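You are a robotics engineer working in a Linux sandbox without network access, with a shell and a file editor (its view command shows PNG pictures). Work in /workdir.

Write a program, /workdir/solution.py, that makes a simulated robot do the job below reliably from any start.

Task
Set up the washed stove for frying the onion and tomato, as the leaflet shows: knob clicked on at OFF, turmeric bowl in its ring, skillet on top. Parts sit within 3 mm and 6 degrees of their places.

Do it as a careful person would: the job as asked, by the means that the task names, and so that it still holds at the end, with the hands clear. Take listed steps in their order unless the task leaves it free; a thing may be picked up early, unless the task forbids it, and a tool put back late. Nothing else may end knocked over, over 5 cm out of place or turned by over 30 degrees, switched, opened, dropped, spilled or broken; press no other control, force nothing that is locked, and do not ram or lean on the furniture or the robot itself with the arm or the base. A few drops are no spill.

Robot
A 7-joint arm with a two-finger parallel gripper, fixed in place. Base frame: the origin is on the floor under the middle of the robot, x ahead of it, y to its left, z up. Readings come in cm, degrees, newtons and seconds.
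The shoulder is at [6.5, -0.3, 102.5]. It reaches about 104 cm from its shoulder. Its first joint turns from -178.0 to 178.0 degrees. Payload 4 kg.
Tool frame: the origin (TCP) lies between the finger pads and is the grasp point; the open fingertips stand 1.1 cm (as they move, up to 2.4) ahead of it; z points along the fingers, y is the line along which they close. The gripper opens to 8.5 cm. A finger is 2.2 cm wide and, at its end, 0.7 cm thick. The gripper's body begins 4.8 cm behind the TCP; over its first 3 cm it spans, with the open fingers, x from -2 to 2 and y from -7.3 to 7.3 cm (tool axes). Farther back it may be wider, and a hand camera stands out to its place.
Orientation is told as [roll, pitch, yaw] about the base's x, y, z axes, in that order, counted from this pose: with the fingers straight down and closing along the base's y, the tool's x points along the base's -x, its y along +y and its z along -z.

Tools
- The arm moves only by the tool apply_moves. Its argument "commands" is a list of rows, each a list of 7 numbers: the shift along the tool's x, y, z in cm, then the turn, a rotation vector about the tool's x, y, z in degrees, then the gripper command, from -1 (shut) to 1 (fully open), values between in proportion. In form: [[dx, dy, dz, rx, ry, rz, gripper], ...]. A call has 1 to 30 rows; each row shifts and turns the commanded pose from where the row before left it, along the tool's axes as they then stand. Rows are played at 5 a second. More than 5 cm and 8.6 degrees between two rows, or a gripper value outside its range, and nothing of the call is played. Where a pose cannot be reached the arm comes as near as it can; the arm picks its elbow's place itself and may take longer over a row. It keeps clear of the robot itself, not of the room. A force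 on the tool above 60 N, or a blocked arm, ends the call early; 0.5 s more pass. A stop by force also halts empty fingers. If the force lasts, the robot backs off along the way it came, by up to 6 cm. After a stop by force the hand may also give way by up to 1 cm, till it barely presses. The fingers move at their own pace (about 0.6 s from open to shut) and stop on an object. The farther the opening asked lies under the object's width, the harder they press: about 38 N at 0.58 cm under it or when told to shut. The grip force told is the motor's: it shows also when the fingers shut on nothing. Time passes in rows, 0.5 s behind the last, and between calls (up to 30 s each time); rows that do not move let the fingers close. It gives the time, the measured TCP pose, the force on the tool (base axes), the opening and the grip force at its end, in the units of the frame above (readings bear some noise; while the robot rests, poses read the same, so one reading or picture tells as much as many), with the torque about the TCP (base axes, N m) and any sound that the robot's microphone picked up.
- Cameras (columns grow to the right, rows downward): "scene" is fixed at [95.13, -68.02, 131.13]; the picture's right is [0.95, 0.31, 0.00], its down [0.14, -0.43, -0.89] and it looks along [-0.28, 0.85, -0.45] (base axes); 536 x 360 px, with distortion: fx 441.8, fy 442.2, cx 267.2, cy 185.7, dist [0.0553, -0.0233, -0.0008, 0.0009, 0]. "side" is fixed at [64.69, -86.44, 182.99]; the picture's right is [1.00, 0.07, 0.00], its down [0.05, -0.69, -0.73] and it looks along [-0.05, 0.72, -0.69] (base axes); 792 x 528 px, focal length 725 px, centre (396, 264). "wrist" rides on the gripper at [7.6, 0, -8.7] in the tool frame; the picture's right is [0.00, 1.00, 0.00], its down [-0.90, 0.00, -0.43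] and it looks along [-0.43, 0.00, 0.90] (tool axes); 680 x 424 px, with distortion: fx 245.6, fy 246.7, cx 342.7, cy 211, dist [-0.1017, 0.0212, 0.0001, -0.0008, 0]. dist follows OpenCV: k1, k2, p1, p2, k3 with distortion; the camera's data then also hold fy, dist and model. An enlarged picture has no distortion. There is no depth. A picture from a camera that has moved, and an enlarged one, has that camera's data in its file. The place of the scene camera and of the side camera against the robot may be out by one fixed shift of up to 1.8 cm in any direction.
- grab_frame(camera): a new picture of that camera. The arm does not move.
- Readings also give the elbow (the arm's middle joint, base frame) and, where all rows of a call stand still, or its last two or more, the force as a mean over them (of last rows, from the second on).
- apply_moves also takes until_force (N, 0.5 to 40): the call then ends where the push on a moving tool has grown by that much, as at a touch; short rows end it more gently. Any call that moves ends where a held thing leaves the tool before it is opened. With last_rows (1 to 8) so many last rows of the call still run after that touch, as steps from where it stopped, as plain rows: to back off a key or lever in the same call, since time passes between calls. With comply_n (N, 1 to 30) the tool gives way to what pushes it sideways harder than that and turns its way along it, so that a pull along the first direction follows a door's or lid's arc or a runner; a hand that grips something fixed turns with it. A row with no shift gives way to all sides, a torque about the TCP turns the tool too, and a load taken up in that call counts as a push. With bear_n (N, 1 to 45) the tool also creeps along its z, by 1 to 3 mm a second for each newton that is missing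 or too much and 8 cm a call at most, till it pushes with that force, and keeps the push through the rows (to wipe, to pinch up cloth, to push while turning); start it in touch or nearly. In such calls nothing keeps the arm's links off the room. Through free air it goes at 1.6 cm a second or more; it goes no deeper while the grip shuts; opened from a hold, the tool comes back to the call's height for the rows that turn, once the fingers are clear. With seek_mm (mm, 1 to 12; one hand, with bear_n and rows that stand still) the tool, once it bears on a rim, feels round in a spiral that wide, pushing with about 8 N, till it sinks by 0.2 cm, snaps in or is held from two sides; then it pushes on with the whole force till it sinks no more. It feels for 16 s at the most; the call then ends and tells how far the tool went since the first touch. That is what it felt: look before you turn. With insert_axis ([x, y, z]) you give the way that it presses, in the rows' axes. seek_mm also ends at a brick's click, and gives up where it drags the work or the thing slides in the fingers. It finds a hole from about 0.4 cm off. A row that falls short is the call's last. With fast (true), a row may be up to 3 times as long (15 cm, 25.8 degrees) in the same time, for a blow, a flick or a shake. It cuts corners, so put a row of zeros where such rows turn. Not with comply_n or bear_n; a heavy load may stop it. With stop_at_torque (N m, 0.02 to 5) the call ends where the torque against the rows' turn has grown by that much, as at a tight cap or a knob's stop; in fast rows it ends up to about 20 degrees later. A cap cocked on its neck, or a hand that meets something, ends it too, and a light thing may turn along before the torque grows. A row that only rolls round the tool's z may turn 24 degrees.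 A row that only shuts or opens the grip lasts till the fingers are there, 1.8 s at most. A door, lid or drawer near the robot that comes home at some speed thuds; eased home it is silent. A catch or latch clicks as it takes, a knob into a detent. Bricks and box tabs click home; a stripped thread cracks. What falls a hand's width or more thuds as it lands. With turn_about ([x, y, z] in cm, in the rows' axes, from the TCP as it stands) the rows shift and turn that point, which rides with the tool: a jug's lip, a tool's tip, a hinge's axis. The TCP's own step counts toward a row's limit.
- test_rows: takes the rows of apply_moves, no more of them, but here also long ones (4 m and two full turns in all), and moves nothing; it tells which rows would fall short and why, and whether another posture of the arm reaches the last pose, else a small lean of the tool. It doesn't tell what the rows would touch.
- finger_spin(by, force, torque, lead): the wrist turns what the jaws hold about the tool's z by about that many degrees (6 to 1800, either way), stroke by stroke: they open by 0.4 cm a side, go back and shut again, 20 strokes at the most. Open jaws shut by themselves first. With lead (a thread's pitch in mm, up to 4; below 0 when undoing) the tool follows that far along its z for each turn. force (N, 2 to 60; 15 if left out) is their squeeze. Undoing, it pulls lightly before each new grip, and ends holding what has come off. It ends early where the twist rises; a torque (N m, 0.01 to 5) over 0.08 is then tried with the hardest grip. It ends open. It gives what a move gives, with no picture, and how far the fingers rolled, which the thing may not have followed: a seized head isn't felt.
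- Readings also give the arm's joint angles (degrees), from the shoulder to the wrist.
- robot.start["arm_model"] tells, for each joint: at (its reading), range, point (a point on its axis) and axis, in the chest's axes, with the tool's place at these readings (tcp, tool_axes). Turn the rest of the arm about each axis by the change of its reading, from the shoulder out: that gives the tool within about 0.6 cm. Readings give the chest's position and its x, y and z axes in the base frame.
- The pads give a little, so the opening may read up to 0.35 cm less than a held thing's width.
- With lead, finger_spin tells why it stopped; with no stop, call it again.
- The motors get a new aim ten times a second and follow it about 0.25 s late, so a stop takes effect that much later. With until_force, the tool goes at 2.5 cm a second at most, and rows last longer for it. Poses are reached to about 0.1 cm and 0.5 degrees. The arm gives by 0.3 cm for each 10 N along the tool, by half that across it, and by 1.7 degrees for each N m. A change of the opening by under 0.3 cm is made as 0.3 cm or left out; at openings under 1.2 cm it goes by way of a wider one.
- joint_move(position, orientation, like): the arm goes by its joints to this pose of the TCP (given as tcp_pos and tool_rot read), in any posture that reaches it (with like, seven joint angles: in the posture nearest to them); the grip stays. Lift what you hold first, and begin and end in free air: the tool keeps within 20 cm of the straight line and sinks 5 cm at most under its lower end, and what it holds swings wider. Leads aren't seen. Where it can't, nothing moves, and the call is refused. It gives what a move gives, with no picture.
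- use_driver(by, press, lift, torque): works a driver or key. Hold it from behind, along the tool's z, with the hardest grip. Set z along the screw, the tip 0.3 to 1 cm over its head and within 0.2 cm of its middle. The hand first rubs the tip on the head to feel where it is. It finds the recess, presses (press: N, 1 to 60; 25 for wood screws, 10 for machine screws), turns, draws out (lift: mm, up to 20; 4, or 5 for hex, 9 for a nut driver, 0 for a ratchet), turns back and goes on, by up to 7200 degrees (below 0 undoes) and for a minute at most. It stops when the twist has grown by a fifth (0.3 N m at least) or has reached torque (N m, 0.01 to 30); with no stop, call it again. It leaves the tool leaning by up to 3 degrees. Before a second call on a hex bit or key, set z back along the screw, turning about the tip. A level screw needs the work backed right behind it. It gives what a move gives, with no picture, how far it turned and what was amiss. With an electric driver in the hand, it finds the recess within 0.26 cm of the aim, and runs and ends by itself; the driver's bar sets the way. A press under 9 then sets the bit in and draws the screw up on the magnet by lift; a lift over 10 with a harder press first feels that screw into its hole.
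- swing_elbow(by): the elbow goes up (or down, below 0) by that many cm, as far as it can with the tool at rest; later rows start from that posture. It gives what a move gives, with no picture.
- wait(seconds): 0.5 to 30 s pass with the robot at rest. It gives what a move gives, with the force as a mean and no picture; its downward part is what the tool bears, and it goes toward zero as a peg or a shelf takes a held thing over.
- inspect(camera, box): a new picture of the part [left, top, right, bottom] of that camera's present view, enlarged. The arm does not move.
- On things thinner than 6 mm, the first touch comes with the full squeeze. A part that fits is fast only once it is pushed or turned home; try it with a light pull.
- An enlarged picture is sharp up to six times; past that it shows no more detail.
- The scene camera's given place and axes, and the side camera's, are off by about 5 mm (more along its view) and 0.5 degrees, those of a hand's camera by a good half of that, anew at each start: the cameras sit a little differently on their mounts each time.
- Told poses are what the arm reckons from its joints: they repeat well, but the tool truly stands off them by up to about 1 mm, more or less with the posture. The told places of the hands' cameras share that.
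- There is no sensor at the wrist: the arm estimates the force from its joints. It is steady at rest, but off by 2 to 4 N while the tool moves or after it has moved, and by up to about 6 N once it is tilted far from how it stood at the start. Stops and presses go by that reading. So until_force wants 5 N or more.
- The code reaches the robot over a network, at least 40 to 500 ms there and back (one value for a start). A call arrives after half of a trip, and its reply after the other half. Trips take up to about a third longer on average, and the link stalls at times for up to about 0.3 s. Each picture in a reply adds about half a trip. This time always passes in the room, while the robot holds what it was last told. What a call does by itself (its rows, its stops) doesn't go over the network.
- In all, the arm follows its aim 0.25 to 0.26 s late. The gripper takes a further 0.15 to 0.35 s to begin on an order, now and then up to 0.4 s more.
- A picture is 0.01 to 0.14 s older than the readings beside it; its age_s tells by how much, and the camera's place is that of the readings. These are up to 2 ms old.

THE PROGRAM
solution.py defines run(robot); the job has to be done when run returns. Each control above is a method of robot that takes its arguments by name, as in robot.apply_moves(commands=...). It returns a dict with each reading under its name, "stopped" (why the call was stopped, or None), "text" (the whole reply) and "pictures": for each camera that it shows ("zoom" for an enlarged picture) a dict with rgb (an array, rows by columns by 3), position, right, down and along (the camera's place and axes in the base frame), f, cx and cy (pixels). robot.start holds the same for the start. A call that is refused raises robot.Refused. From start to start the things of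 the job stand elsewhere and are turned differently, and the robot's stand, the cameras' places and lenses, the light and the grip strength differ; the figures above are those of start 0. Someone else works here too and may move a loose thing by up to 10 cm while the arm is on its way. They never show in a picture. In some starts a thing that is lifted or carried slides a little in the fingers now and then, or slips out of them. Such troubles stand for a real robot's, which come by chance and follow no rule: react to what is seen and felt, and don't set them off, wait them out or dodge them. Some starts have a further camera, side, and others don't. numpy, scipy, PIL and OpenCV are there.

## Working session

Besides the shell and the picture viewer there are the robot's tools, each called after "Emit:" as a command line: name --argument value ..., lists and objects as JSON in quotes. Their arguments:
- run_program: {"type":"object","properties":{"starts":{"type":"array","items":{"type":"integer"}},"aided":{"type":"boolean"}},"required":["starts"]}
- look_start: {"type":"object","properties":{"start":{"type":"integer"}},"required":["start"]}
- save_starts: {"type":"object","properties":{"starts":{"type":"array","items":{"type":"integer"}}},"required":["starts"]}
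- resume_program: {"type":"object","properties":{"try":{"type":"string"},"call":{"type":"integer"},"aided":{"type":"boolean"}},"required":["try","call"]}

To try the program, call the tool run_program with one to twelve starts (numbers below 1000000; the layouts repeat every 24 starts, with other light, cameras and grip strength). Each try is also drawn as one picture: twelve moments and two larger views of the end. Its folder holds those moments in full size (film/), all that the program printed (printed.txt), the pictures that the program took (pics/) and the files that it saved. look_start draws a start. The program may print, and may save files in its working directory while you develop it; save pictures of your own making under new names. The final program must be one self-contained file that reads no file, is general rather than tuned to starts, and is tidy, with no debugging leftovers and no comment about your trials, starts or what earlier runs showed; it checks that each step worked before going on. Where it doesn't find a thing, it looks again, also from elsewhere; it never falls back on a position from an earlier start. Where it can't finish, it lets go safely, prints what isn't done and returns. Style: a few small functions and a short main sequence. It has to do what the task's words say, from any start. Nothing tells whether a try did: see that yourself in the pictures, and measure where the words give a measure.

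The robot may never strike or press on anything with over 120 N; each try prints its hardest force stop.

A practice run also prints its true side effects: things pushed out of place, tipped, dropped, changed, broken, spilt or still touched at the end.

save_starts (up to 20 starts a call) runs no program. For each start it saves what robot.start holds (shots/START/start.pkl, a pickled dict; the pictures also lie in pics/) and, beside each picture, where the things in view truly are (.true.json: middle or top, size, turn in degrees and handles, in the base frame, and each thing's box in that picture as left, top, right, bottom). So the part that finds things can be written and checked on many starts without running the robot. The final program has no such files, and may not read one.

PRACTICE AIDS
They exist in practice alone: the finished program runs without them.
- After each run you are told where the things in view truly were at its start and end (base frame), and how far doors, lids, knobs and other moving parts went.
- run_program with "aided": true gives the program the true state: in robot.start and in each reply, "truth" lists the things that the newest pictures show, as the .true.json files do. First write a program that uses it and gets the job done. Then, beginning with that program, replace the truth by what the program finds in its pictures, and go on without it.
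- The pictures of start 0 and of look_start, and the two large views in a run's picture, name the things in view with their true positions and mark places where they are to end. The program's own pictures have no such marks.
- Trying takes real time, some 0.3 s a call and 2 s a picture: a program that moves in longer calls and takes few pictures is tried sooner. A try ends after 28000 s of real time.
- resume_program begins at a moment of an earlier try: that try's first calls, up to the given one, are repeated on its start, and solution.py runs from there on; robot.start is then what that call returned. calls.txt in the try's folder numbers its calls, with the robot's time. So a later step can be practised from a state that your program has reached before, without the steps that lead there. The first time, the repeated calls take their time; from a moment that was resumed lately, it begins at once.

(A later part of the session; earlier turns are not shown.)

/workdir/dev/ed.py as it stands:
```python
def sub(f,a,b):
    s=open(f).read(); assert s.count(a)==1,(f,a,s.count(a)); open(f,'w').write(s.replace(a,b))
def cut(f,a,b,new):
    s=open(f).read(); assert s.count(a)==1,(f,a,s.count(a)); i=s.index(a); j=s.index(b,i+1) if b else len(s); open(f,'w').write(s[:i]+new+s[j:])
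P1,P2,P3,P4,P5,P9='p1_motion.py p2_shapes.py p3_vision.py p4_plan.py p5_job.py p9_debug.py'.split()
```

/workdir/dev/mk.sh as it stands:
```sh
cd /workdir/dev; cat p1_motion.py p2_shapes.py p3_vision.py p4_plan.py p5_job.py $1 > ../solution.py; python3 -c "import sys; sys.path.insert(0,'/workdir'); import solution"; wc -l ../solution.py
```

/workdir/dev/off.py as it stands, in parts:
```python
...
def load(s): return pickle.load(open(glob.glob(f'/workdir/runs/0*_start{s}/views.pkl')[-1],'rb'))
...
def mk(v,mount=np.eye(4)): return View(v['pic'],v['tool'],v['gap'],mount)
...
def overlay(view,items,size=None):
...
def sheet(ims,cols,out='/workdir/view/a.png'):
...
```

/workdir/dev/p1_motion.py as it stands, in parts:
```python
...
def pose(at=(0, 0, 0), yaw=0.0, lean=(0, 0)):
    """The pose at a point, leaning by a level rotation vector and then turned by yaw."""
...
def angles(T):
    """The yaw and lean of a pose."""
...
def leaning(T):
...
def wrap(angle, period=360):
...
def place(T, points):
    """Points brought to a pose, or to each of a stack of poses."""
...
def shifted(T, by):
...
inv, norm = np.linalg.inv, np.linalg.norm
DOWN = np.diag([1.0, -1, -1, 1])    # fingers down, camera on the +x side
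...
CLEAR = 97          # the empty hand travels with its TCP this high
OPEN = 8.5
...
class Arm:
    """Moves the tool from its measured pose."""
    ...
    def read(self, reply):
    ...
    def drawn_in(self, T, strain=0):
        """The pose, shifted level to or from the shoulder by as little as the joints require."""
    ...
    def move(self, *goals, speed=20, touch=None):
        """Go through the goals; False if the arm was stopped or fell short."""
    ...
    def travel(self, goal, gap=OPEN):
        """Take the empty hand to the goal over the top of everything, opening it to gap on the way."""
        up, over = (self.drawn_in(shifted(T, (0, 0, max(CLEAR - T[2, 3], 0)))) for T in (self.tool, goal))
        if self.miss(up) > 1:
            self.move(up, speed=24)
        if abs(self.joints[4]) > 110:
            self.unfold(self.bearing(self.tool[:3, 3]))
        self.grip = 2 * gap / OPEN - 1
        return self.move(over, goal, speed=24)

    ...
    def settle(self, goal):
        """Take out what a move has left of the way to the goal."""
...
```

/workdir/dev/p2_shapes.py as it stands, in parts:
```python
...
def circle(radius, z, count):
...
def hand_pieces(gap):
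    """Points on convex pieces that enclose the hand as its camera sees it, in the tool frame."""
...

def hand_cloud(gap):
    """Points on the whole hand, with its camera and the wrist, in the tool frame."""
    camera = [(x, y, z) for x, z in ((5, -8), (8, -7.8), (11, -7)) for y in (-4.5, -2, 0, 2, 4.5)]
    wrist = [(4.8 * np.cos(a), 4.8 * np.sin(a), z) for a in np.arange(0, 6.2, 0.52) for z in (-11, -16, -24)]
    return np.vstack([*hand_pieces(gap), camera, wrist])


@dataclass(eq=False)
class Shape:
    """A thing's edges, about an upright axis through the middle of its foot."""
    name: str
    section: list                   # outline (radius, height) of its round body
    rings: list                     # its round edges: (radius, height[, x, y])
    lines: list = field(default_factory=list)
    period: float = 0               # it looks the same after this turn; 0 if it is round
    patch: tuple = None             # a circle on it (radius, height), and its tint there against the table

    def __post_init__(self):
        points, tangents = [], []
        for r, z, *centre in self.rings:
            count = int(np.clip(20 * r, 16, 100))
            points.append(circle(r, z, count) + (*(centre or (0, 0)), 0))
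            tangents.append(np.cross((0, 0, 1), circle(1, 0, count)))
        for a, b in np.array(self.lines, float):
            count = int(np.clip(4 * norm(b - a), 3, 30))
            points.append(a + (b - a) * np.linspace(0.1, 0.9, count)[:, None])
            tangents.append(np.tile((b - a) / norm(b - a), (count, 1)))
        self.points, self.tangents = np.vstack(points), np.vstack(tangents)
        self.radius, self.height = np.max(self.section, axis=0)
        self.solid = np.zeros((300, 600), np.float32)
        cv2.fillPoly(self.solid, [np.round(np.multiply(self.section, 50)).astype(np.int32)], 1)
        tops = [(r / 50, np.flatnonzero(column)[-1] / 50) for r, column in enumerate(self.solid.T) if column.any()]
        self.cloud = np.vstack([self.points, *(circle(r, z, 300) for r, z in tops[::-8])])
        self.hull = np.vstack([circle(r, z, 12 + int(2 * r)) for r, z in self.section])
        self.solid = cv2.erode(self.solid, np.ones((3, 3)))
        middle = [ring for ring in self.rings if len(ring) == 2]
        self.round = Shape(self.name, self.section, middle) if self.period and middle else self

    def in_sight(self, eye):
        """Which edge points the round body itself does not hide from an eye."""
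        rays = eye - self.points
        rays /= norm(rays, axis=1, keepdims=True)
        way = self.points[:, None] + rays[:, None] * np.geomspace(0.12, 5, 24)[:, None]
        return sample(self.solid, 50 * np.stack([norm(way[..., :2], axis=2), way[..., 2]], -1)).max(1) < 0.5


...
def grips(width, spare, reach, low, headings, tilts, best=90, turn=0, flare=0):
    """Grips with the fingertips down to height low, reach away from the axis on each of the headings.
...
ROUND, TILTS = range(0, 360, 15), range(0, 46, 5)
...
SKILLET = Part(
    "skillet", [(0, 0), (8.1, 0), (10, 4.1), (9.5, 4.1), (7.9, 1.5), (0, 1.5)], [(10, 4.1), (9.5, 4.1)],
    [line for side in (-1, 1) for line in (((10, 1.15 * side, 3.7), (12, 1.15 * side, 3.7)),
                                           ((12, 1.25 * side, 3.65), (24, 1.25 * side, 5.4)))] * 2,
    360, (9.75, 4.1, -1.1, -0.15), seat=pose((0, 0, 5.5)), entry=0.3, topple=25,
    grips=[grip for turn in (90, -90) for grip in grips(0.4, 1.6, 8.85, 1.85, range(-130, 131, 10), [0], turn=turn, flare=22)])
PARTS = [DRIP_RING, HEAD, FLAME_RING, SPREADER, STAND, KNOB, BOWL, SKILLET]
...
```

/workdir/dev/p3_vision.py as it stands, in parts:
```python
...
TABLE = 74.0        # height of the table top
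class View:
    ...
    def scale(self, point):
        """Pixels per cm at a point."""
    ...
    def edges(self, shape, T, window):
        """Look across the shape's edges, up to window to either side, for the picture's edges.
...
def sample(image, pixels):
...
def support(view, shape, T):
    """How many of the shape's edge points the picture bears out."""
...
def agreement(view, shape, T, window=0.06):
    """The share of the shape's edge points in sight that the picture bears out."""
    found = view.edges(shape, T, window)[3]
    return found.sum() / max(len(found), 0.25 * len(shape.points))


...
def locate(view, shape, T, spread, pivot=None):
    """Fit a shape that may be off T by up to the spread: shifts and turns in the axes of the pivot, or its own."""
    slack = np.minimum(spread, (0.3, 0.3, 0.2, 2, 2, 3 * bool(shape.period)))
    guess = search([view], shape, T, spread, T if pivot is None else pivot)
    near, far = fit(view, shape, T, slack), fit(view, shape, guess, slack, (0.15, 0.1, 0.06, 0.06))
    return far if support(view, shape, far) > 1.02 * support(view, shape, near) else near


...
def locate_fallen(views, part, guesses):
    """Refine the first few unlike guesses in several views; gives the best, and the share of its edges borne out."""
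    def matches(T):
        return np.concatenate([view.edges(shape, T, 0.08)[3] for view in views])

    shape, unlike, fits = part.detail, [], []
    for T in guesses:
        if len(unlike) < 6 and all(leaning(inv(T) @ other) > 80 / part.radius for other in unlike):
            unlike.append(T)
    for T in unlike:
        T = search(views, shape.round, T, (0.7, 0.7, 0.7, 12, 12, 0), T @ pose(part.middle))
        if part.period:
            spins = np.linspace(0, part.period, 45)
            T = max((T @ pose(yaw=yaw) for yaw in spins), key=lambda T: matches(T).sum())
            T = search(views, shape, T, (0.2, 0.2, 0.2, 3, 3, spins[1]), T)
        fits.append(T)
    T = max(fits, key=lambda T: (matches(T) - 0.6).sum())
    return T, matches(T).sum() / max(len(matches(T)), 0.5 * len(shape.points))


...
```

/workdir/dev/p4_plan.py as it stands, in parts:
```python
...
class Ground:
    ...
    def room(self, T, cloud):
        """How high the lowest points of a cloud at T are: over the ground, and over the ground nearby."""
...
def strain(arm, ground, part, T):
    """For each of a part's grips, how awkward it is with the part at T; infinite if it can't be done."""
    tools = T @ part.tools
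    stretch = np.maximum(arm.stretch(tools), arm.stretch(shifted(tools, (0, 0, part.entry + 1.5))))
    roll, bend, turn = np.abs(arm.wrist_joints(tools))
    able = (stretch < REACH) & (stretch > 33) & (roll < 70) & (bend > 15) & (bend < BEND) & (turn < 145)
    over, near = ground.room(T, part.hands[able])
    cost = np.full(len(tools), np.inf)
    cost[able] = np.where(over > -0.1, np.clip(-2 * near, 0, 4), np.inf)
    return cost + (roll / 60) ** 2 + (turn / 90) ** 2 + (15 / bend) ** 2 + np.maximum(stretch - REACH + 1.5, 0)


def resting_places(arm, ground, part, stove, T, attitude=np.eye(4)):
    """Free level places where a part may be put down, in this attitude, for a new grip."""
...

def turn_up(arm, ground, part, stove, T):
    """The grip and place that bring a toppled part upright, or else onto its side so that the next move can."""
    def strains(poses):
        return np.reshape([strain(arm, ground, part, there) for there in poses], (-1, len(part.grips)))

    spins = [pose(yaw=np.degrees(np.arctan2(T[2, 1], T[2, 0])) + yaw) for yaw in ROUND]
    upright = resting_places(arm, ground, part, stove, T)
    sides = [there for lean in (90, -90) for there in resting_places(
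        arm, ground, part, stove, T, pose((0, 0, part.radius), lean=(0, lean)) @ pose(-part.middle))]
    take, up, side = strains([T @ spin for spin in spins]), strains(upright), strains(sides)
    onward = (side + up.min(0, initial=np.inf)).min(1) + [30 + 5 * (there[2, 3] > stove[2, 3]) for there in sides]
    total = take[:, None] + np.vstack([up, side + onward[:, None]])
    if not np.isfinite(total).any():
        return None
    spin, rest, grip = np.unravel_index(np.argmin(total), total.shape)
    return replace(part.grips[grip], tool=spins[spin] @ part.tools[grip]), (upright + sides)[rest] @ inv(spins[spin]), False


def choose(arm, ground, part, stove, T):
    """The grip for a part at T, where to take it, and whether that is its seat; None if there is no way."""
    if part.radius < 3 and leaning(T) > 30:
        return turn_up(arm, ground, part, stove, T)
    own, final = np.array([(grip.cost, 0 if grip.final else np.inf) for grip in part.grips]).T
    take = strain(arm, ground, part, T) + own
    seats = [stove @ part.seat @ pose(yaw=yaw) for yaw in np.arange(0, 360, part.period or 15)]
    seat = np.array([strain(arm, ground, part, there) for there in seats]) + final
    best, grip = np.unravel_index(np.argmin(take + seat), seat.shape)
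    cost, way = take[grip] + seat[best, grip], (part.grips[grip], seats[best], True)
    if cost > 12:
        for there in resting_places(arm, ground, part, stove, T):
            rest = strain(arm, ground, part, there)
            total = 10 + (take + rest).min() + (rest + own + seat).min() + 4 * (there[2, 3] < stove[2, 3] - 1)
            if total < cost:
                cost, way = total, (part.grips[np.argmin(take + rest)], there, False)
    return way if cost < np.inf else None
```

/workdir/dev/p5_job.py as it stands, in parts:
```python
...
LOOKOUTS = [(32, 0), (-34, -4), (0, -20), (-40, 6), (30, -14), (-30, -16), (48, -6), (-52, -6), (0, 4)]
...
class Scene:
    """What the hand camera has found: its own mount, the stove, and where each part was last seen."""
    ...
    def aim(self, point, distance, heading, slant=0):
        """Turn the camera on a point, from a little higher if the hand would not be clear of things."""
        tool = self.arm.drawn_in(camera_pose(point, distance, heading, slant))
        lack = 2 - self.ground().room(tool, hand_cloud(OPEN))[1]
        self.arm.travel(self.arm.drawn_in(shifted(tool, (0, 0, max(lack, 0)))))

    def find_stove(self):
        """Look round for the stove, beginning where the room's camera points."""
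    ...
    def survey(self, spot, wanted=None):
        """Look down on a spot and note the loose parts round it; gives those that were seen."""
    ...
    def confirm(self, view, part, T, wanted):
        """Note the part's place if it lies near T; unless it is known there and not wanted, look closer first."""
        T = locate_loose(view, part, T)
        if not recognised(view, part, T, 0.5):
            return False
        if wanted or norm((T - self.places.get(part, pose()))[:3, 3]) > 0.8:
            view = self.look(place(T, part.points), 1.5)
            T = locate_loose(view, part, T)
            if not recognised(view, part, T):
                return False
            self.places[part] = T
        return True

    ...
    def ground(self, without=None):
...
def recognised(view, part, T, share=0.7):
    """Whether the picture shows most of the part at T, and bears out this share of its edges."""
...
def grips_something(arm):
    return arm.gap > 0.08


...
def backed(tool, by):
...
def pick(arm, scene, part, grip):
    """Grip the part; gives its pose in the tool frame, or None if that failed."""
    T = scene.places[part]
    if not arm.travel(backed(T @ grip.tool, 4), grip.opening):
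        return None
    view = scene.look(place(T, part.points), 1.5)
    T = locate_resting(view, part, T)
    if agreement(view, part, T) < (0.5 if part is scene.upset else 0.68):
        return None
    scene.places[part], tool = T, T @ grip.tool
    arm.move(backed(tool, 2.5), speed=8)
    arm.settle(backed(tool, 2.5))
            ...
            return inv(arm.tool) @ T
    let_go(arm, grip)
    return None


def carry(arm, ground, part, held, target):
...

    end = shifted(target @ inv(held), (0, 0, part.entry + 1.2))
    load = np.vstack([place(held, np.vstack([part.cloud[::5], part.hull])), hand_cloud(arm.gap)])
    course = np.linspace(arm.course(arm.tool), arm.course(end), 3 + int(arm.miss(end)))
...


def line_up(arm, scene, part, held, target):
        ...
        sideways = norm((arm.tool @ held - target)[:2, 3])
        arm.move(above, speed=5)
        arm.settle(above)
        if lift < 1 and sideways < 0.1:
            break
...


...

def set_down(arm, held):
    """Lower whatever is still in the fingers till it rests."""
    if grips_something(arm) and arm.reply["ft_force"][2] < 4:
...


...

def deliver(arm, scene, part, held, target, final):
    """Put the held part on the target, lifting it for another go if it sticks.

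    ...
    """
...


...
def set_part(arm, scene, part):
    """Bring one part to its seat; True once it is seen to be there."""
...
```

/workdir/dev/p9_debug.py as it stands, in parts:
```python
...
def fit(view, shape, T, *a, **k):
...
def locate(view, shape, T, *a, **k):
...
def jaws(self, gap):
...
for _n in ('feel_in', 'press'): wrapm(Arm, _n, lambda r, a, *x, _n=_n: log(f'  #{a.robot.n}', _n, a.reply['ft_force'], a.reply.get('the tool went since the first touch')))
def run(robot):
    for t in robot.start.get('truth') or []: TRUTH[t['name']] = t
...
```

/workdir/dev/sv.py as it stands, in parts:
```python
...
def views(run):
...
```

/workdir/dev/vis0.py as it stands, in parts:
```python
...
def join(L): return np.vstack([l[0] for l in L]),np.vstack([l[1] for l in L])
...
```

```bash
cd /workdir/dev; cat > e26.py <<'E'
from ed import *
# skillet handle at its middle height
sub(P2,'''    [line for side in (-1, 1) for line in (((10, 1.15 * side, 3.7), (12, 1.15 * side, 3.7)),
                                           ((12, 1.25 * side, 3.65), (24, 1.25 * side, 5.4)))] * 2,
    360, (9.75, 4.1, -1.1, -0.15), seat''','''    [((12, side, 2.9), (24, side, 4.65)) for side in (-1.31, 1.31)] * 2,
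    360, (9.75, 4.1, -1.1, -0.15), bulge=0.9, seat''')
sub(P2,'''    patch: tuple = None             # a circle on it (radius, height), and its tint there against the table
''','''    patch: tuple = None             # a circle on it (radius, height), and its tint there against the table
    bulge: float = 0                # how far it stands up over its edges
''')
sub(P2,'self.cloud = np.vstack([self.points, *(circle','self.cloud = np.vstack([self.points + (0, 0, self.bulge), *(circle')
cut(P2,'def hand_cloud(gap):','@dataclass(eq=False)\nclass Shape','''def hand_cloud(gap):
    """Points on the whole hand with its camera, in the tool frame."""
    camera = [(x, y, z) for x, z in ((5, -8), (8, -7.8), (11, -7)) for y in (-4.5, -2, 0, 2, 4.5)]
    return np.vstack([*hand_pieces(gap), camera])


WRIST_CLOUD = np.vstack([circle(4.8 if z > -24 else 5.8, z, 12) for z in np.arange(-11, -37, -2.8)])


''')
sub(P4,'''    over, near = ground.room(T, part.hands[able])
''','''    able[able] = ground.room(tools[able], WRIST_CLOUD)[1] > 0.5
    over, near = ground.room(T, part.hands[able])
''')
sub(P5,'''np.vstack([part.cloud[::5], part.hull])), hand_cloud(arm.gap)])''','''np.vstack([part.cloud[::5], part.hull])), hand_cloud(arm.gap), WRIST_CLOUD])''')
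sub(P5,'''lack = 2 - self.ground().room(tool, hand_cloud(OPEN))[1]''','''lack = 2 - self.ground().room(tool, np.vstack([hand_cloud(OPEN), WRIST_CLOUD]))[1]''')
sub(P1,'''        up, over = (self.drawn_in(shifted(T, (0, 0, max(CLEAR - T[2, 3], 0)))) for T in (self.tool, goal))
''','''        height = CLEAR + 4 * (max(leaning(self.tool @ DOWN), leaning(goal @ DOWN)) > 50)
        up, over = (self.drawn_in(shifted(T, (0, 0, max(height - T[2, 3], 0)))) for T in (self.tool, goal))
''')
cut(P4,'def turn_up(','def choose(','''def turn_up(arm, ground, part, stove, T):
    """The grip and place that bring a toppled part upright, or else to where fewer moves can."""
    def strains(poses):
        return np.reshape([strain(arm, ground, part, there) for there in poses], (-1, len(part.grips)))

    rests, costs = [], np.zeros((0, len(part.grips)))       # for each grip, the cost from a resting place on
    for leans, height in (([0], part.middle[2]), ([90, -90], part.radius), ([180], part.middle[2])):
        poses = [there for lean in leans for there in resting_places(
            arm, ground, part, stove, T, pose((0, 0, height), lean=(0, lean)) @ pose(-part.middle))]
        here = strains(poses)
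        if rests:
            onward = (here + costs.min(0)).min(1) + [30 + 5 * (there[2, 3] > stove[2, 3]) for there in poses]
            here = here + onward[:, None]
        rests, costs = rests + poses, np.vstack([costs, here])
    spins = [pose(yaw=np.degrees(np.arctan2(T[2, 1], T[2, 0])) + yaw) for yaw in ROUND]
    total = strains([T @ spin for spin in spins])[:, None] + costs
    if not np.isfinite(total).any():
        return None
    spin, rest, grip = np.unravel_index(np.argmin(total), total.shape)
    return replace(part.grips[grip], tool=spins[spin] @ part.tools[grip]), rests[rest] @ inv(spins[spin]), False


''')
sub(P5,'''        arm.move(above, speed=5)
        arm.settle(above)
''','''        if not arm.move(above, speed=5):
            return None
        arm.settle(above)
''')
cut(P5,'def set_down(','def deliver(','''def set_down(arm):
    """Lower whatever is still in the fingers till it rests."""
    if grips_something(arm) and arm.reply["ft_force"][2] < 4:
        arm.move(shifted(arm.tool, (0, 0, TABLE + 1 - arm.tool[2, 3])), speed=2, touch=7)


def let_go(arm, gap):
    """Open the fingers to this gap and draw them out along themselves."""
    arm.jaws(gap)
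    arm.move(arm.drawn_in(backed(arm.tool, 4)), speed=6)


''')
sub(P5,'''    let_go(arm, grip)
    return None''','''    let_go(arm, grip.opening)
    return None''')
sub(P5,'''        set_down(arm, held)
''','''        set_down(arm)
''')
sub(P5,'''    let_go(arm, grip)
    return home and final''','''    let_go(arm, min(grip.opening, grip.width + 1.6))
    return home and final''')
sub(P5,'''        if not recognised(view, part, T):
            return None
        self.places[part] = self.stove''','''        if not recognised(view, part, T):
            self.upset = part
            return None
        self.places[part] = self.stove''')
sub(P5,'return arm.gap > 0.08','return arm.grip == -1 and arm.gap > 0.08')
s=open(P5).read(); s=s[:s.index('def run(robot):')]+'''def set_up(arm, scene):
    """Find the stove and the parts, and set the parts in the leaflet's order for as long as that works."""
    if not scene.find_stove():
        return
    for spot in LOOKOUTS:
        if len(scene.places) < len(PARTS):
            scene.survey(place(scene.stove, (*spot, 0)))
    for part in PARTS:
        if not set_part(arm, scene, part):
            return


def run(robot):
    arm = Arm(robot)
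    scene = Scene(arm)
    try:
        set_up(arm, scene)
    except robot.Refused as refusal:
        print("The robot refused a call:", refusal)
    if grips_something(arm):
        set_down(arm)
        let_go(arm, arm.gap + 1.5)
    arm.travel(arm.drawn_in(shifted(arm.tool, (0, 0, 10))))
    left = [part.name for part in PARTS if part not in scene.seated]
    print("Not in place: " + ", ".join(left) if left else "The stove is set up.")
'''; open(P5,'w').write(s)
E
python3 e26.py; sh mk.sh p9_debug.py; cat > h2.py <<'E'
from sv import *
o={}
for d in sorted(glob.glob('/workdir/runs/020_*'))+['/workdir/runs/023_start4']:
    V=pickle.load(open(d+'/views.pkl','rb'))
    for i,v in enumerate(V):
        f=[x for x in v['fits'] if x[0]=='skillet']
        if not f or f[-1][3]<0.45 or 'onion skillet' not in v['truth']: continue
        v['pic']['rgb']=cv2.imdecode(v['pic']['rgb'],1); w=mk(v,v['mount']); T0=f[-1][2]
        if w.scale(T0[:3,3])<11: continue
        T=locate(w,SKILLET,T0,(.1,.1,.05,.3,.3,3)); t=v['truth']['onion skillet']
        o.setdefault(v['name'].split(':')[0],[]).append((f[-1][3],agreement(w,SKILLET,T),wrap(angles(T0)[0]-t['yaw']),wrap(angles(T)[0]-t['yaw'])))
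for k,r in o.items(): r=np.array(r); print(k,len(r),'min',r.min(0),'mean',r.mean(0),'max',r.max(0))
E
python3 h2.py; cat t24.py | head -30; cat t8.py | head -30
```

```text
1288 ../solution.py
survey 22 min [ 0.59  0.74 -0.7  -0.69] mean [ 0.75  0.89 -0.31 -0.07] max [0.93 1.   0.21 0.59]
pick 9 min [ 0.76  0.82 -0.65 -1.97] mean [ 0.84  0.89  0.08 -0.15] max [0.88 0.95 0.74 3.72]
in_hand 20 min [ 0.7   0.74 -0.39 -1.62] mean [0.79 0.82 0.46 0.14] max [0.87 0.89 0.78 0.78]
offset 8 min [ 0.93  0.98 -0.34 -0.35] mean [0.94 0.99 0.21 0.18] max [0.95 1.   0.68 0.63]
from t8 import *
from multiprocessing import Pool
def job(s):
    rng=np.random.default_rng(s)
    tr,st=layout(s); r=R(); r.start=st; arm=Arm(r); S=true_stove({'truth':tr})
    places={p:true_pose(tr[TN[p.name]]) for p in PARTS}; o=f'{s:2d}'; t0=time.process_time()
    for p in PARTS[:6]:
        T0=places.pop(p); g=Ground(S,places)
        if p.radius<3:
          o+=' |'+p.name.split()[-1][:2]
          for lean in (54 if p is HEAD else 90,180):
            for _ in range(50):
                f=rng.uniform(0,.7); T=pose(T0[:3,3]*(1-f)+f*S[:3,3]+np.r_[rng.normal(0,2,2),0],rng.uniform(0,360),(0,lean))@pose(yaw=rng.uniform(0,360))@pose(-p.middle)
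                T[2,3]-=g.room(T,p.hull)[0]
                if min(abs(place(T,p.hull)[:,2].min()-z) for z in (74,82))<.01: break
            q=place(inv(S),T[:3,3]); o+=f' {lean}:'
            for k in range(4):
                w=choose(arm,g,p,S,T)
                if w is None: o+=f'NONE({q[0]:.0f},{q[1]:.0f})'; break
                T=w[1]; o+='S' if w[2] else 's' if leaning(T)>45 else 'u'
                if w[2]: break
        places[p]=S@p.seat
    return o+f' {time.process_time()-t0:.0f}s'
if __name__=='__main__':
    for o in Pool(2).map(job,range(0,24,2)): print(o)
from lay import *
class R: pass
TN={p.name:p.name for p in PARTS}; TN['skillet']='onion skillet'
def desc(arm,g,T): 
    t=T@g.tool; return f"{arm.twist(t):4.0f}/{np.degrees(np.arccos(-t[2,2])):2.0f}"
def sim(s,rng=None):
    tr,st=layout(s); r=R(); r.start=st; arm=Arm(r); S=true_stove({'truth':tr})
    places={p:true_pose(tr[TN[p.name]]) for p in PARTS}; o=f'{s:2d}'
    for p in PARTS:
        T=places.pop(p); g=Ground(S,places); o+=' |'
        for k in range(3):
            w=choose(arm,g,p,S,T)
            if w is None: o+=' NONE'; break
            o+=desc(arm,w[0],T)+('>'+desc(arm,w[0],w[1]).split('/')[0].strip() if w[2] else '~'+str(round(w[1][2,3]))); T=w[1]
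            if w[2]: break
        places[p]=S@p.seat
    return o
if __name__=='__main__':
    for s in range(24): print(sim(s))
```

```bash
cd /workdir/dev; cat > h3.py <<'E'
from sv import *
ims=[]
for d in sorted(glob.glob('/workdir/runs/020_*')):
    V=pickle.load(open(d+'/views.pkl','rb'))
    for i,v in enumerate(V):
        f=[x for x in v['fits'] if x[0]=='skillet']
        if not f or f[-1][3]<0.45 or 'onion skillet' not in v['truth'] or v['name'][:4] not in ('pick','in_h'): continue
        v['pic']['rgb']=cv2.imdecode(v['pic']['rgb'],1); w=mk(v,v['mount']); T0=f[-1][2]
        T=locate(w,SKILLET,T0,(.1,.1,.05,.3,.3,3)); t=v['truth']['onion skillet']; e=wrap(angles(T)[0]-t['yaw'])
        eye=place(inv(T),w.camera[:3,3])
        print(d[-7:],i,v['name'][:4],f'{e:.1f} theta {np.degrees(np.arctan2(eye[1],eye[2]-4)):.0f} handle pts',(w.edges(SKILLET,T,.06)[0]>=200).sum())
        if abs(e)>1.2: ims.append(overlay(w,[(SKILLET,T)]))
sheet(ims[:4],2)
E
python3 h3.py
```

```text
_start1 87 pick -0.1 theta -3 handle pts 120
_start1 89 in_h -0.8 theta 1 handle pts 120
_start1 90 in_h 0.7 theta 3 handle pts 120
_start1 91 in_h 0.3 theta 4 handle pts 120
start10 84 pick 3.7 theta -54 handle pts 10
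start10 86 in_h 0.7 theta -60 handle pts 0
start10 87 in_h 0.1 theta -60 handle pts 0
start11 80 pick -2.0 theta -47 handle pts 0
start11 82 in_h 0.4 theta -54 handle pts 0
start11 83 in_h 0.7 theta -53 handle pts 0
start11 84 in_h 0.6 theta -54 handle pts 0
start12 83 pick -0.2 theta 40 handle pts 120
start12 85 in_h -1.6 theta 48 handle pts 120
start12 86 in_h -1.6 theta 48 handle pts 120
start13 100 pick 0.2 theta -1 handle pts 120
start13 102 in_h 0.5 theta 5 handle pts 120
start13 103 in_h 0.4 theta 6 handle pts 120
start13 104 in_h 0.5 theta 6 handle pts 120
start15 102 pick -1.4 theta -46 handle pts 6
start15 104 in_h 0.2 theta -52 handle pts 0
start15 105 in_h 0.8 theta -53 handle pts 0
_start8 81 pick -0.6 theta 11 handle pts 120
_start8 84 pick -0.5 theta -48 handle pts 2
_start8 86 in_h 0.5 theta -55 handle pts 0
_start8 87 in_h 0.6 theta -54 handle pts 0
_start8 88 in_h 0.7 theta -54 handle pts 0
_start9 79 pick -0.6 theta -37 handle pts 18
_start9 81 in_h -1.3 theta -41 handle pts 4
_start9 82 in_h 0.5 theta -43 handle pts 2
```

View /workdir/view/a.png

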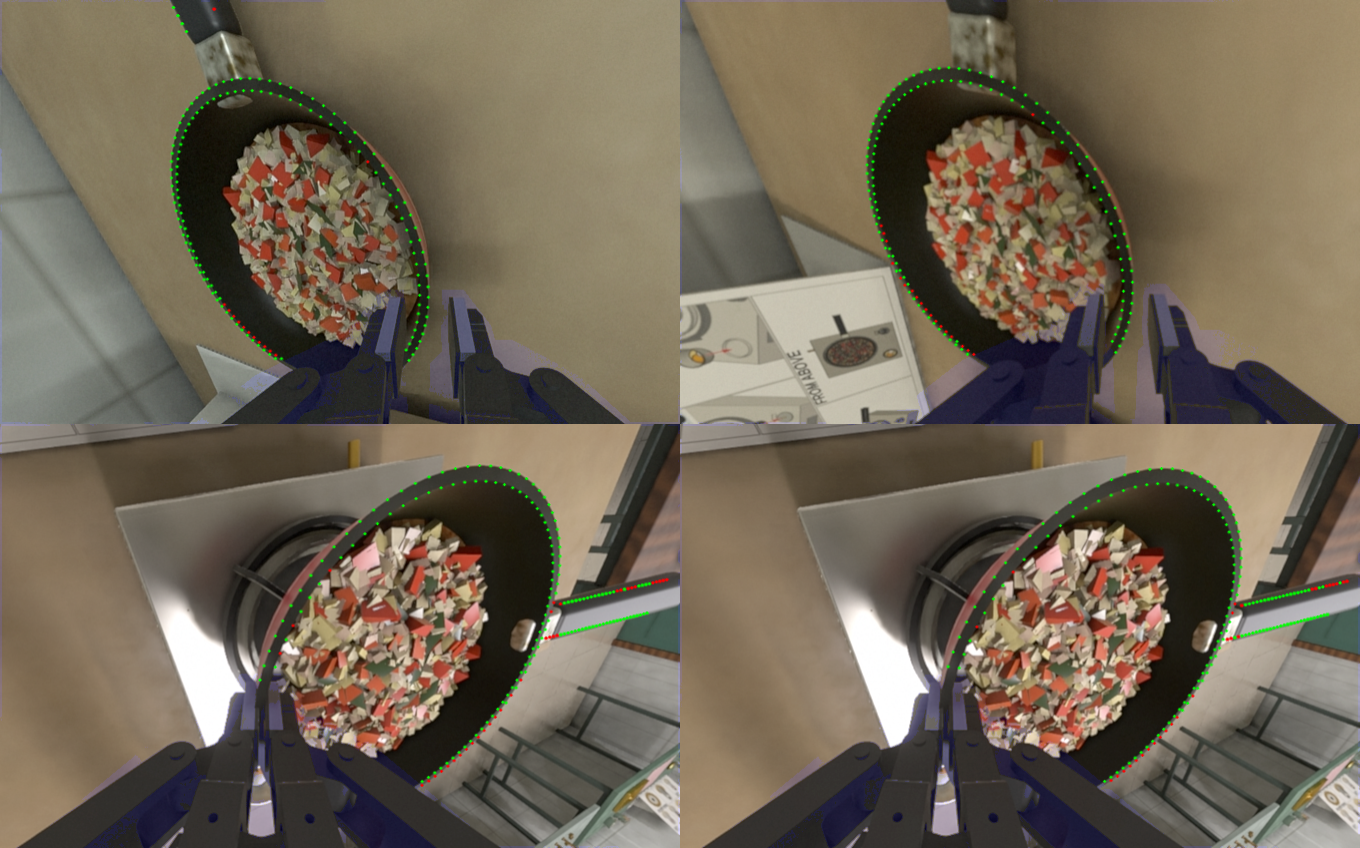

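```bash
cd /workdir/dev; cat > e27.py <<'E'
from ed import *
sub(P2,'''    [((12, side, 2.9), (24, side, 4.65)) for side in (-1.31, 1.31)] * 2,
    360, (9.75, 4.1, -1.1, -0.15), bulge=0.9, seat''','''    [], 360, (9.75, 4.1, -1.1, -0.15), rod=((10.8, 0, 2.73), (24, 0, 4.65), 1.28), seat''')
sub(P2,'''    bulge: float = 0                # how far it stands up over its edges
''','''    rod: tuple = None               # a round handle along x: its ends and radius
''')
sub(P2,'self.points + (0, 0, self.bulge), *(circle','self.points, *(circle')
sub(P2,'''        self.points, self.tangents = np.vstack(points), np.vstack(tangents)
''','''        self.count = sum(map(len, points))
        normals = [np.zeros((self.count, 3))]
        for normal in np.roll(circle(1, 0, 18), 1, axis=1) if self.rod else ():
            a, b, radius = map(np.array, self.rod)
            points.append(np.linspace(a, b, 40) + radius * normal)
            tangents.append(np.tile((b - a) / norm(b - a), (40, 1)))
            normals.append(np.tile(normal, (40, 1)))
        self.points, self.tangents, self.normals = np.vstack(points), np.vstack(tangents), np.vstack(normals)
''')
sub(P2,'''        """Which edge points the round body itself does not hide from an eye."""
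        rays = eye - self.points
        rays /= norm(rays, axis=1, keepdims=True)
        way = self.points[:, None] + rays[:, None] * np.geomspace(0.12, 5, 24)[:, None]
        return sample(self.solid, 50 * np.stack([norm(way[..., :2], axis=2), way[..., 2]], -1)).max(1) < 0.5
''','''        """Which edge points the round body does not hide from an eye; of the rod, those on its outline."""
        rays = eye - self.points
        rays /= norm(rays, axis=1, keepdims=True)
        way = self.points[:, None] + rays[:, None] * np.geomspace(0.12, 5, 24)[:, None]
        hidden = sample(self.solid, 50 * np.stack([norm(way[..., :2], axis=2), way[..., 2]], -1)).max(1) > 0.5
        return ~hidden & (abs((rays * self.normals).sum(1)) < 0.17)
''')
sub(P3,'0.25 * len(shape.points))','0.25 * shape.count)')
sub(P3,'0.5 * len(shape.points))','0.5 * shape.count)')
sub(P3,'''    near, far = fit(view, shape, T, slack), fit(view, shape, guess, slack, (0.15, 0.1, 0.06, 0.06))
    return far if support(view, shape, far) > 1.02 * support(view, shape, near) else near
''','''    guesses = [guess @ pose(yaw=-angles(inv(T) @ guess)[0])] * bool(shape.period) + [guess]
    fits = [fit(view, shape, T, slack)] + [fit(view, shape, start, slack, (0.15, 0.1, 0.06, 0.06)) for start in guesses]
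    return fits[np.argmax([support(view, shape, found) / 1.02 ** rank for rank, found in enumerate(fits)])]
''')
E
python3 e27.py; sh mk.sh p9_debug.py; python3 h2.py; python3 h3.py | awk '{printf "%s:%s(%s,%s) ", $3,$4,$6,$9}'; echo; python3 t8.py
```

```text
1296 ../solution.py
survey 22 min [ 0.59  0.84 -0.7  -0.43] mean [ 0.75  0.9  -0.31  0.09] max [0.93 0.97 0.21 0.45]
pick 9 min [ 0.76  0.76 -0.65 -0.29] mean [0.84 0.84 0.08 0.15] max [0.88 0.94 0.74 0.73]
in_hand 20 min [ 0.7   0.68 -0.39 -0.69] mean [ 0.79  0.77  0.46 -0.02] max [0.87 0.85 0.78 0.95]
offset 8 min [ 0.93  0.95 -0.34 -0.35] mean [0.94 0.97 0.21 0.19] max [0.95 0.98 0.68 0.66]
pick:-0.3(-3,238) in_h:-0.7(0,352) in_h:0.8(4,357) in_h:0.4(4,360) pick:0.4(-54,18) in_h:-0.1(-60,9) in_h:-0.6(-60,9) pick:-0.0(-48,12) in_h:0.7(-54,8) in_h:-0.2(-53,8) in_h:1.0(-54,8) pick:0.3(40,152) in_h:-0.6(49,179) in_h:-0.6(49,179) pick:0.7(0,223) in_h:0.0(5,294) in_h:-0.1(5,297) in_h:-0.1(5,296) pick:0.3(-47,17) in_h:-0.4(-52,12) in_h:0.1(-52,12) pick:-0.3(11,216) pick:0.2(-48,15) in_h:-0.4(-54,10) in_h:-0.2(-54,10) in_h:0.9(-55,10) pick:0.0(-37,20) in_h:-0.5(-42,15) in_h:-0.1(-42,14) 
 0 |   0/32>20 | -58/ 0>-1 |  -7/ 0>-1 |  -1/ 0>-1 |  35/ 0>-28 |  14/ 5~82  78/ 0>27 |   2/ 0>-6 | -27/22>-54
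 1 |  32/32>-3 |  -1/10>1 |   8/10>1 |  -4/10>1 |  32/ 0>-32 |  58/nan~82  65/ 0>27 |   6/ 5>-3 |  76/22>31
 2 |  15/32>8 |  -0/ 5>3 |  -2/ 5>3 |   3/ 5>3 |  14/ 0>-46 |   9/ 5~82   3/ 0>12 |  -3/nan>-5 |  29/22>5
 3 |   4/32>-2 |   0/10>-6 |  -5/10>-6 |  -2/10>-7 | -17/15>-44 | -10/ 0>19 |   5/ 0>3 | -35/22>-50
 4 |  -9/32>8 | -31/ 0>2 |   3/nan>2 |   7/ 0>2 |  47/ 0>-31 | -95/ 0>29 | -25/ 0>-2 | -42/22>-65
 5 | -15/32>-26 |  52/nan>-5 |  -7/ 0>-5 |  -4/nan>-5 | -30/ 0>-39 |  68/ 0~82  72/ 0>22 | -34/ 0>2 |  31/22>10
 6 |  -0/32>-12 |  -3/nan>-6 |  -5/nan>-6 |   1/nan>-6 |  21/ 0>-40 |   2/25~82 -19/ 0>20 |   3/ 0>2 | -36/22>-63
 7 |  -0/32>11 |  -4/nan>5 |   2/ 0>5 |   2/nan>5 |  36/ 0>-27 | -74/nan>33 | -43/ 0>2 | -36/22>-60
 8 | -18/32>13 | -46/ 0>-7 |  -5/ 0>-7 |   1/ 0>-7 |  37/ 0>-24 | -88/ 0>36 |  -5/ 0>5 |  51/22>26
 9 |  24/32>35 |  -5/ 0>1 |   5/nan>1 |   2/nan>1 |  28/ 0>-27 | -27/ 0>30 | -31/ 0>-5 | -11/22>-25
10 |  16/32>-3 |   7/ 5>2 |   3/ 5>2 |   5/ 5>2 |  43/nan>-30 |  28/ 5~82  51/ 0>29 |  -8/ 5>-2 | -59/22>-79
11 |  -6/32>-34 |  -2/ 0>1 |  62/nan>1 |   3/ 0>1 | -43/nan>-33 |  94/ 0>29 | -37/ 0>-5 | -31/22>-52
12 |  -0/32>-21 |  59/ 0>-1 |  -2/ 0>-1 |   3/ 0>-1 |  48/ 0>-34 |  46/ 0>27 |   3/ 0>-6 | 116/22>-15
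13 | -26/32>-9 |  -5/ 5>2 |   4/ 5>2 |   5/10>2 |  39/nan>-31 |  26/nan>28 |  -5/ 0>-2 |  61/22>32
14 |  19/32>42 |  -4/ 0>-6 |   2/ 0>-6 |   1/ 0>-6 |  39/ 5>-26 |  16/nan>-140 | -14/ 0>6 | -18/22>-26
15 | -10/32>-30 | -46/ 0>5 |   3/ 0>5 |   2/ 0>5 |  12/nan>-27 | -61/ 0~82 -49/nan>35 | -23/ 0>2 | -22/22>-45
16 |  24/32>-7 | -66/ 0>-1 |  -4/nan>-1 |  -7/nan>-1 | -51/10>-37 | -82/ 0>26 | -12/nan>-6 | -43/22>-69
17 |  -1/32>26 |   5/ 0>5 |  -4/ 0>5 |  -3/ 0>5 |  47/ 0>-22 |   1/nan>35 | -23/ 0>2 |  26/22>-0
18 | -10/32>-22 |   2/ 0>-2 |   1/ 0>-2 | -44/40~82   2/ 0>-2 |  33/ 0>-35 | -61/ 0>25 | -46/nan>-7 |  44/22>14
19 |  29/32>-25 | -34/ 0>-5 |   4/nan>-5 |   5/nan>-5 |  31/ 0>-22 | -82/ 0>40 |   3/nan>-6 | -41/22>-53
20 |  -0/32>-12 |   5/ 0>-6 |   3/ 0>-6 |  80/nan>-6 |  42/ 5>-42 |-108/ 0>20 | -31/ 0>2 |  45/22>10
21 |  -8/32>-22 | -47/ 0>-2 |   0/nan>-2 |  -4/ 0>-2 |   5/ 0>-35 | 100/nan>25 | -24/ 0>-7 |  49/22>14
22 | -12/32>0 |  -6/ 5>5 |  -6/ 5>5 |  -3/ 5>5 |  26/ 5>-45 |  63/nan~82  51/ 0>15 |   3/ 0>-2 | -19/22>-55
23 | -29/32>13 |  -5/nan>-7 |  -3/ 0>-7 |  15/ 0>-7 |  46/ 0>-25 |  44/ 0>36 | -21/ 0>5 | -44/22>-71Traceback (most recent call last):
  File "/workdir/dev/h3.py", line 13, in <module>
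    sheet(ims[:4],2)
    ~~~~~^^^^^^^^^^^
  File "/workdir/dev/off.py", line 16, in sheet
    cv2.imwrite(out,np.vstack([np.hstack(ims[i:i+cols]) for i in range(0,len(ims),cols)]))
                    ~~~~~~~~~^^^^^^^^^^^^^^^^^^^^^^^^^^^^^^^^^^^^^^^^^^^^^^^^^^^^^^^^^^^^
    return _nx.concatenate(arrs, 0, dtype=dtype, casting=casting)
           ~~~~~~~~~~~~~~~^^^^^^^^^^^^^^^^^^^^^^^^^^^^^^^^^^^^^^^
ValueError: need at least one array to concatenate
/workdir/dev/t8.py:5: RuntimeWarning: invalid value encountered in arccos
  t=T@g.tool; return f"{arm.twist(t):4.0f}/{np.degrees(np.arccos(-t[2,2])):2.0f}"
```

```bash
cd /workdir/dev; nproc; python3 t24.py
```

```text
2
 0 |he 54:uS 180:suS |ri 90:uS 180:suS |sp 90:suS 180:suS |kn 90:uS 180:suS 19s
 2 |he 54:uS 180:suS |ri 90:suS 180:suS |sp 90:suS 180:suS |kn 90:uuS 180:suuS 16s
 4 |he 54:uS 180:suS |ri 90:uS 180:suS |sp 90:NONE(-15,-5) 180:suS |kn 90:uS 180:suS 15s
 6 |he 54:uS 180:suS |ri 90:uS 180:suS |sp 90:suS 180:suS |kn 90:suS 180:suuS 20s
 8 |he 54:suS 180:suS |ri 90:uS 180:suS |sp 90:uS 180:suS |kn 90:uS 180:suS 19s
10 |he 54:uS 180:suS |ri 90:uS 180:suS |sp 90:suS 180:suS |kn 90:uS 180:suuS 14s
12 |he 54:uS 180:suS |ri 90:suS 180:suS |sp 90:suS 180:suS |kn 90:suS 180:suS 21s
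14 |he 54:uS 180:suS |ri 90:uS 180:suS |sp 90:ssuS 180:suS |kn 90:uS 180:suS 22s
16 |he 54:uS 180:suS |ri 90:uS 180:suS |sp 90:uS 180:suS |kn 90:suS 180:suS 18s
18 |he 54:uS 180:suS |ri 90:suS 180:suS |sp 90:NONE(-34,21) 180:suS |kn 90:suS 180:suS 15s
20 |he 54:uS 180:suS |ri 90:uS 180:suS |sp 90:uS 180:suS |kn 90:suS 180:suuS 19s
22 |he 54:uS 180:suS |ri 90:uS 180:suS |sp 90:suS 180:suS |kn 90:suS 180:suuS 17s
```

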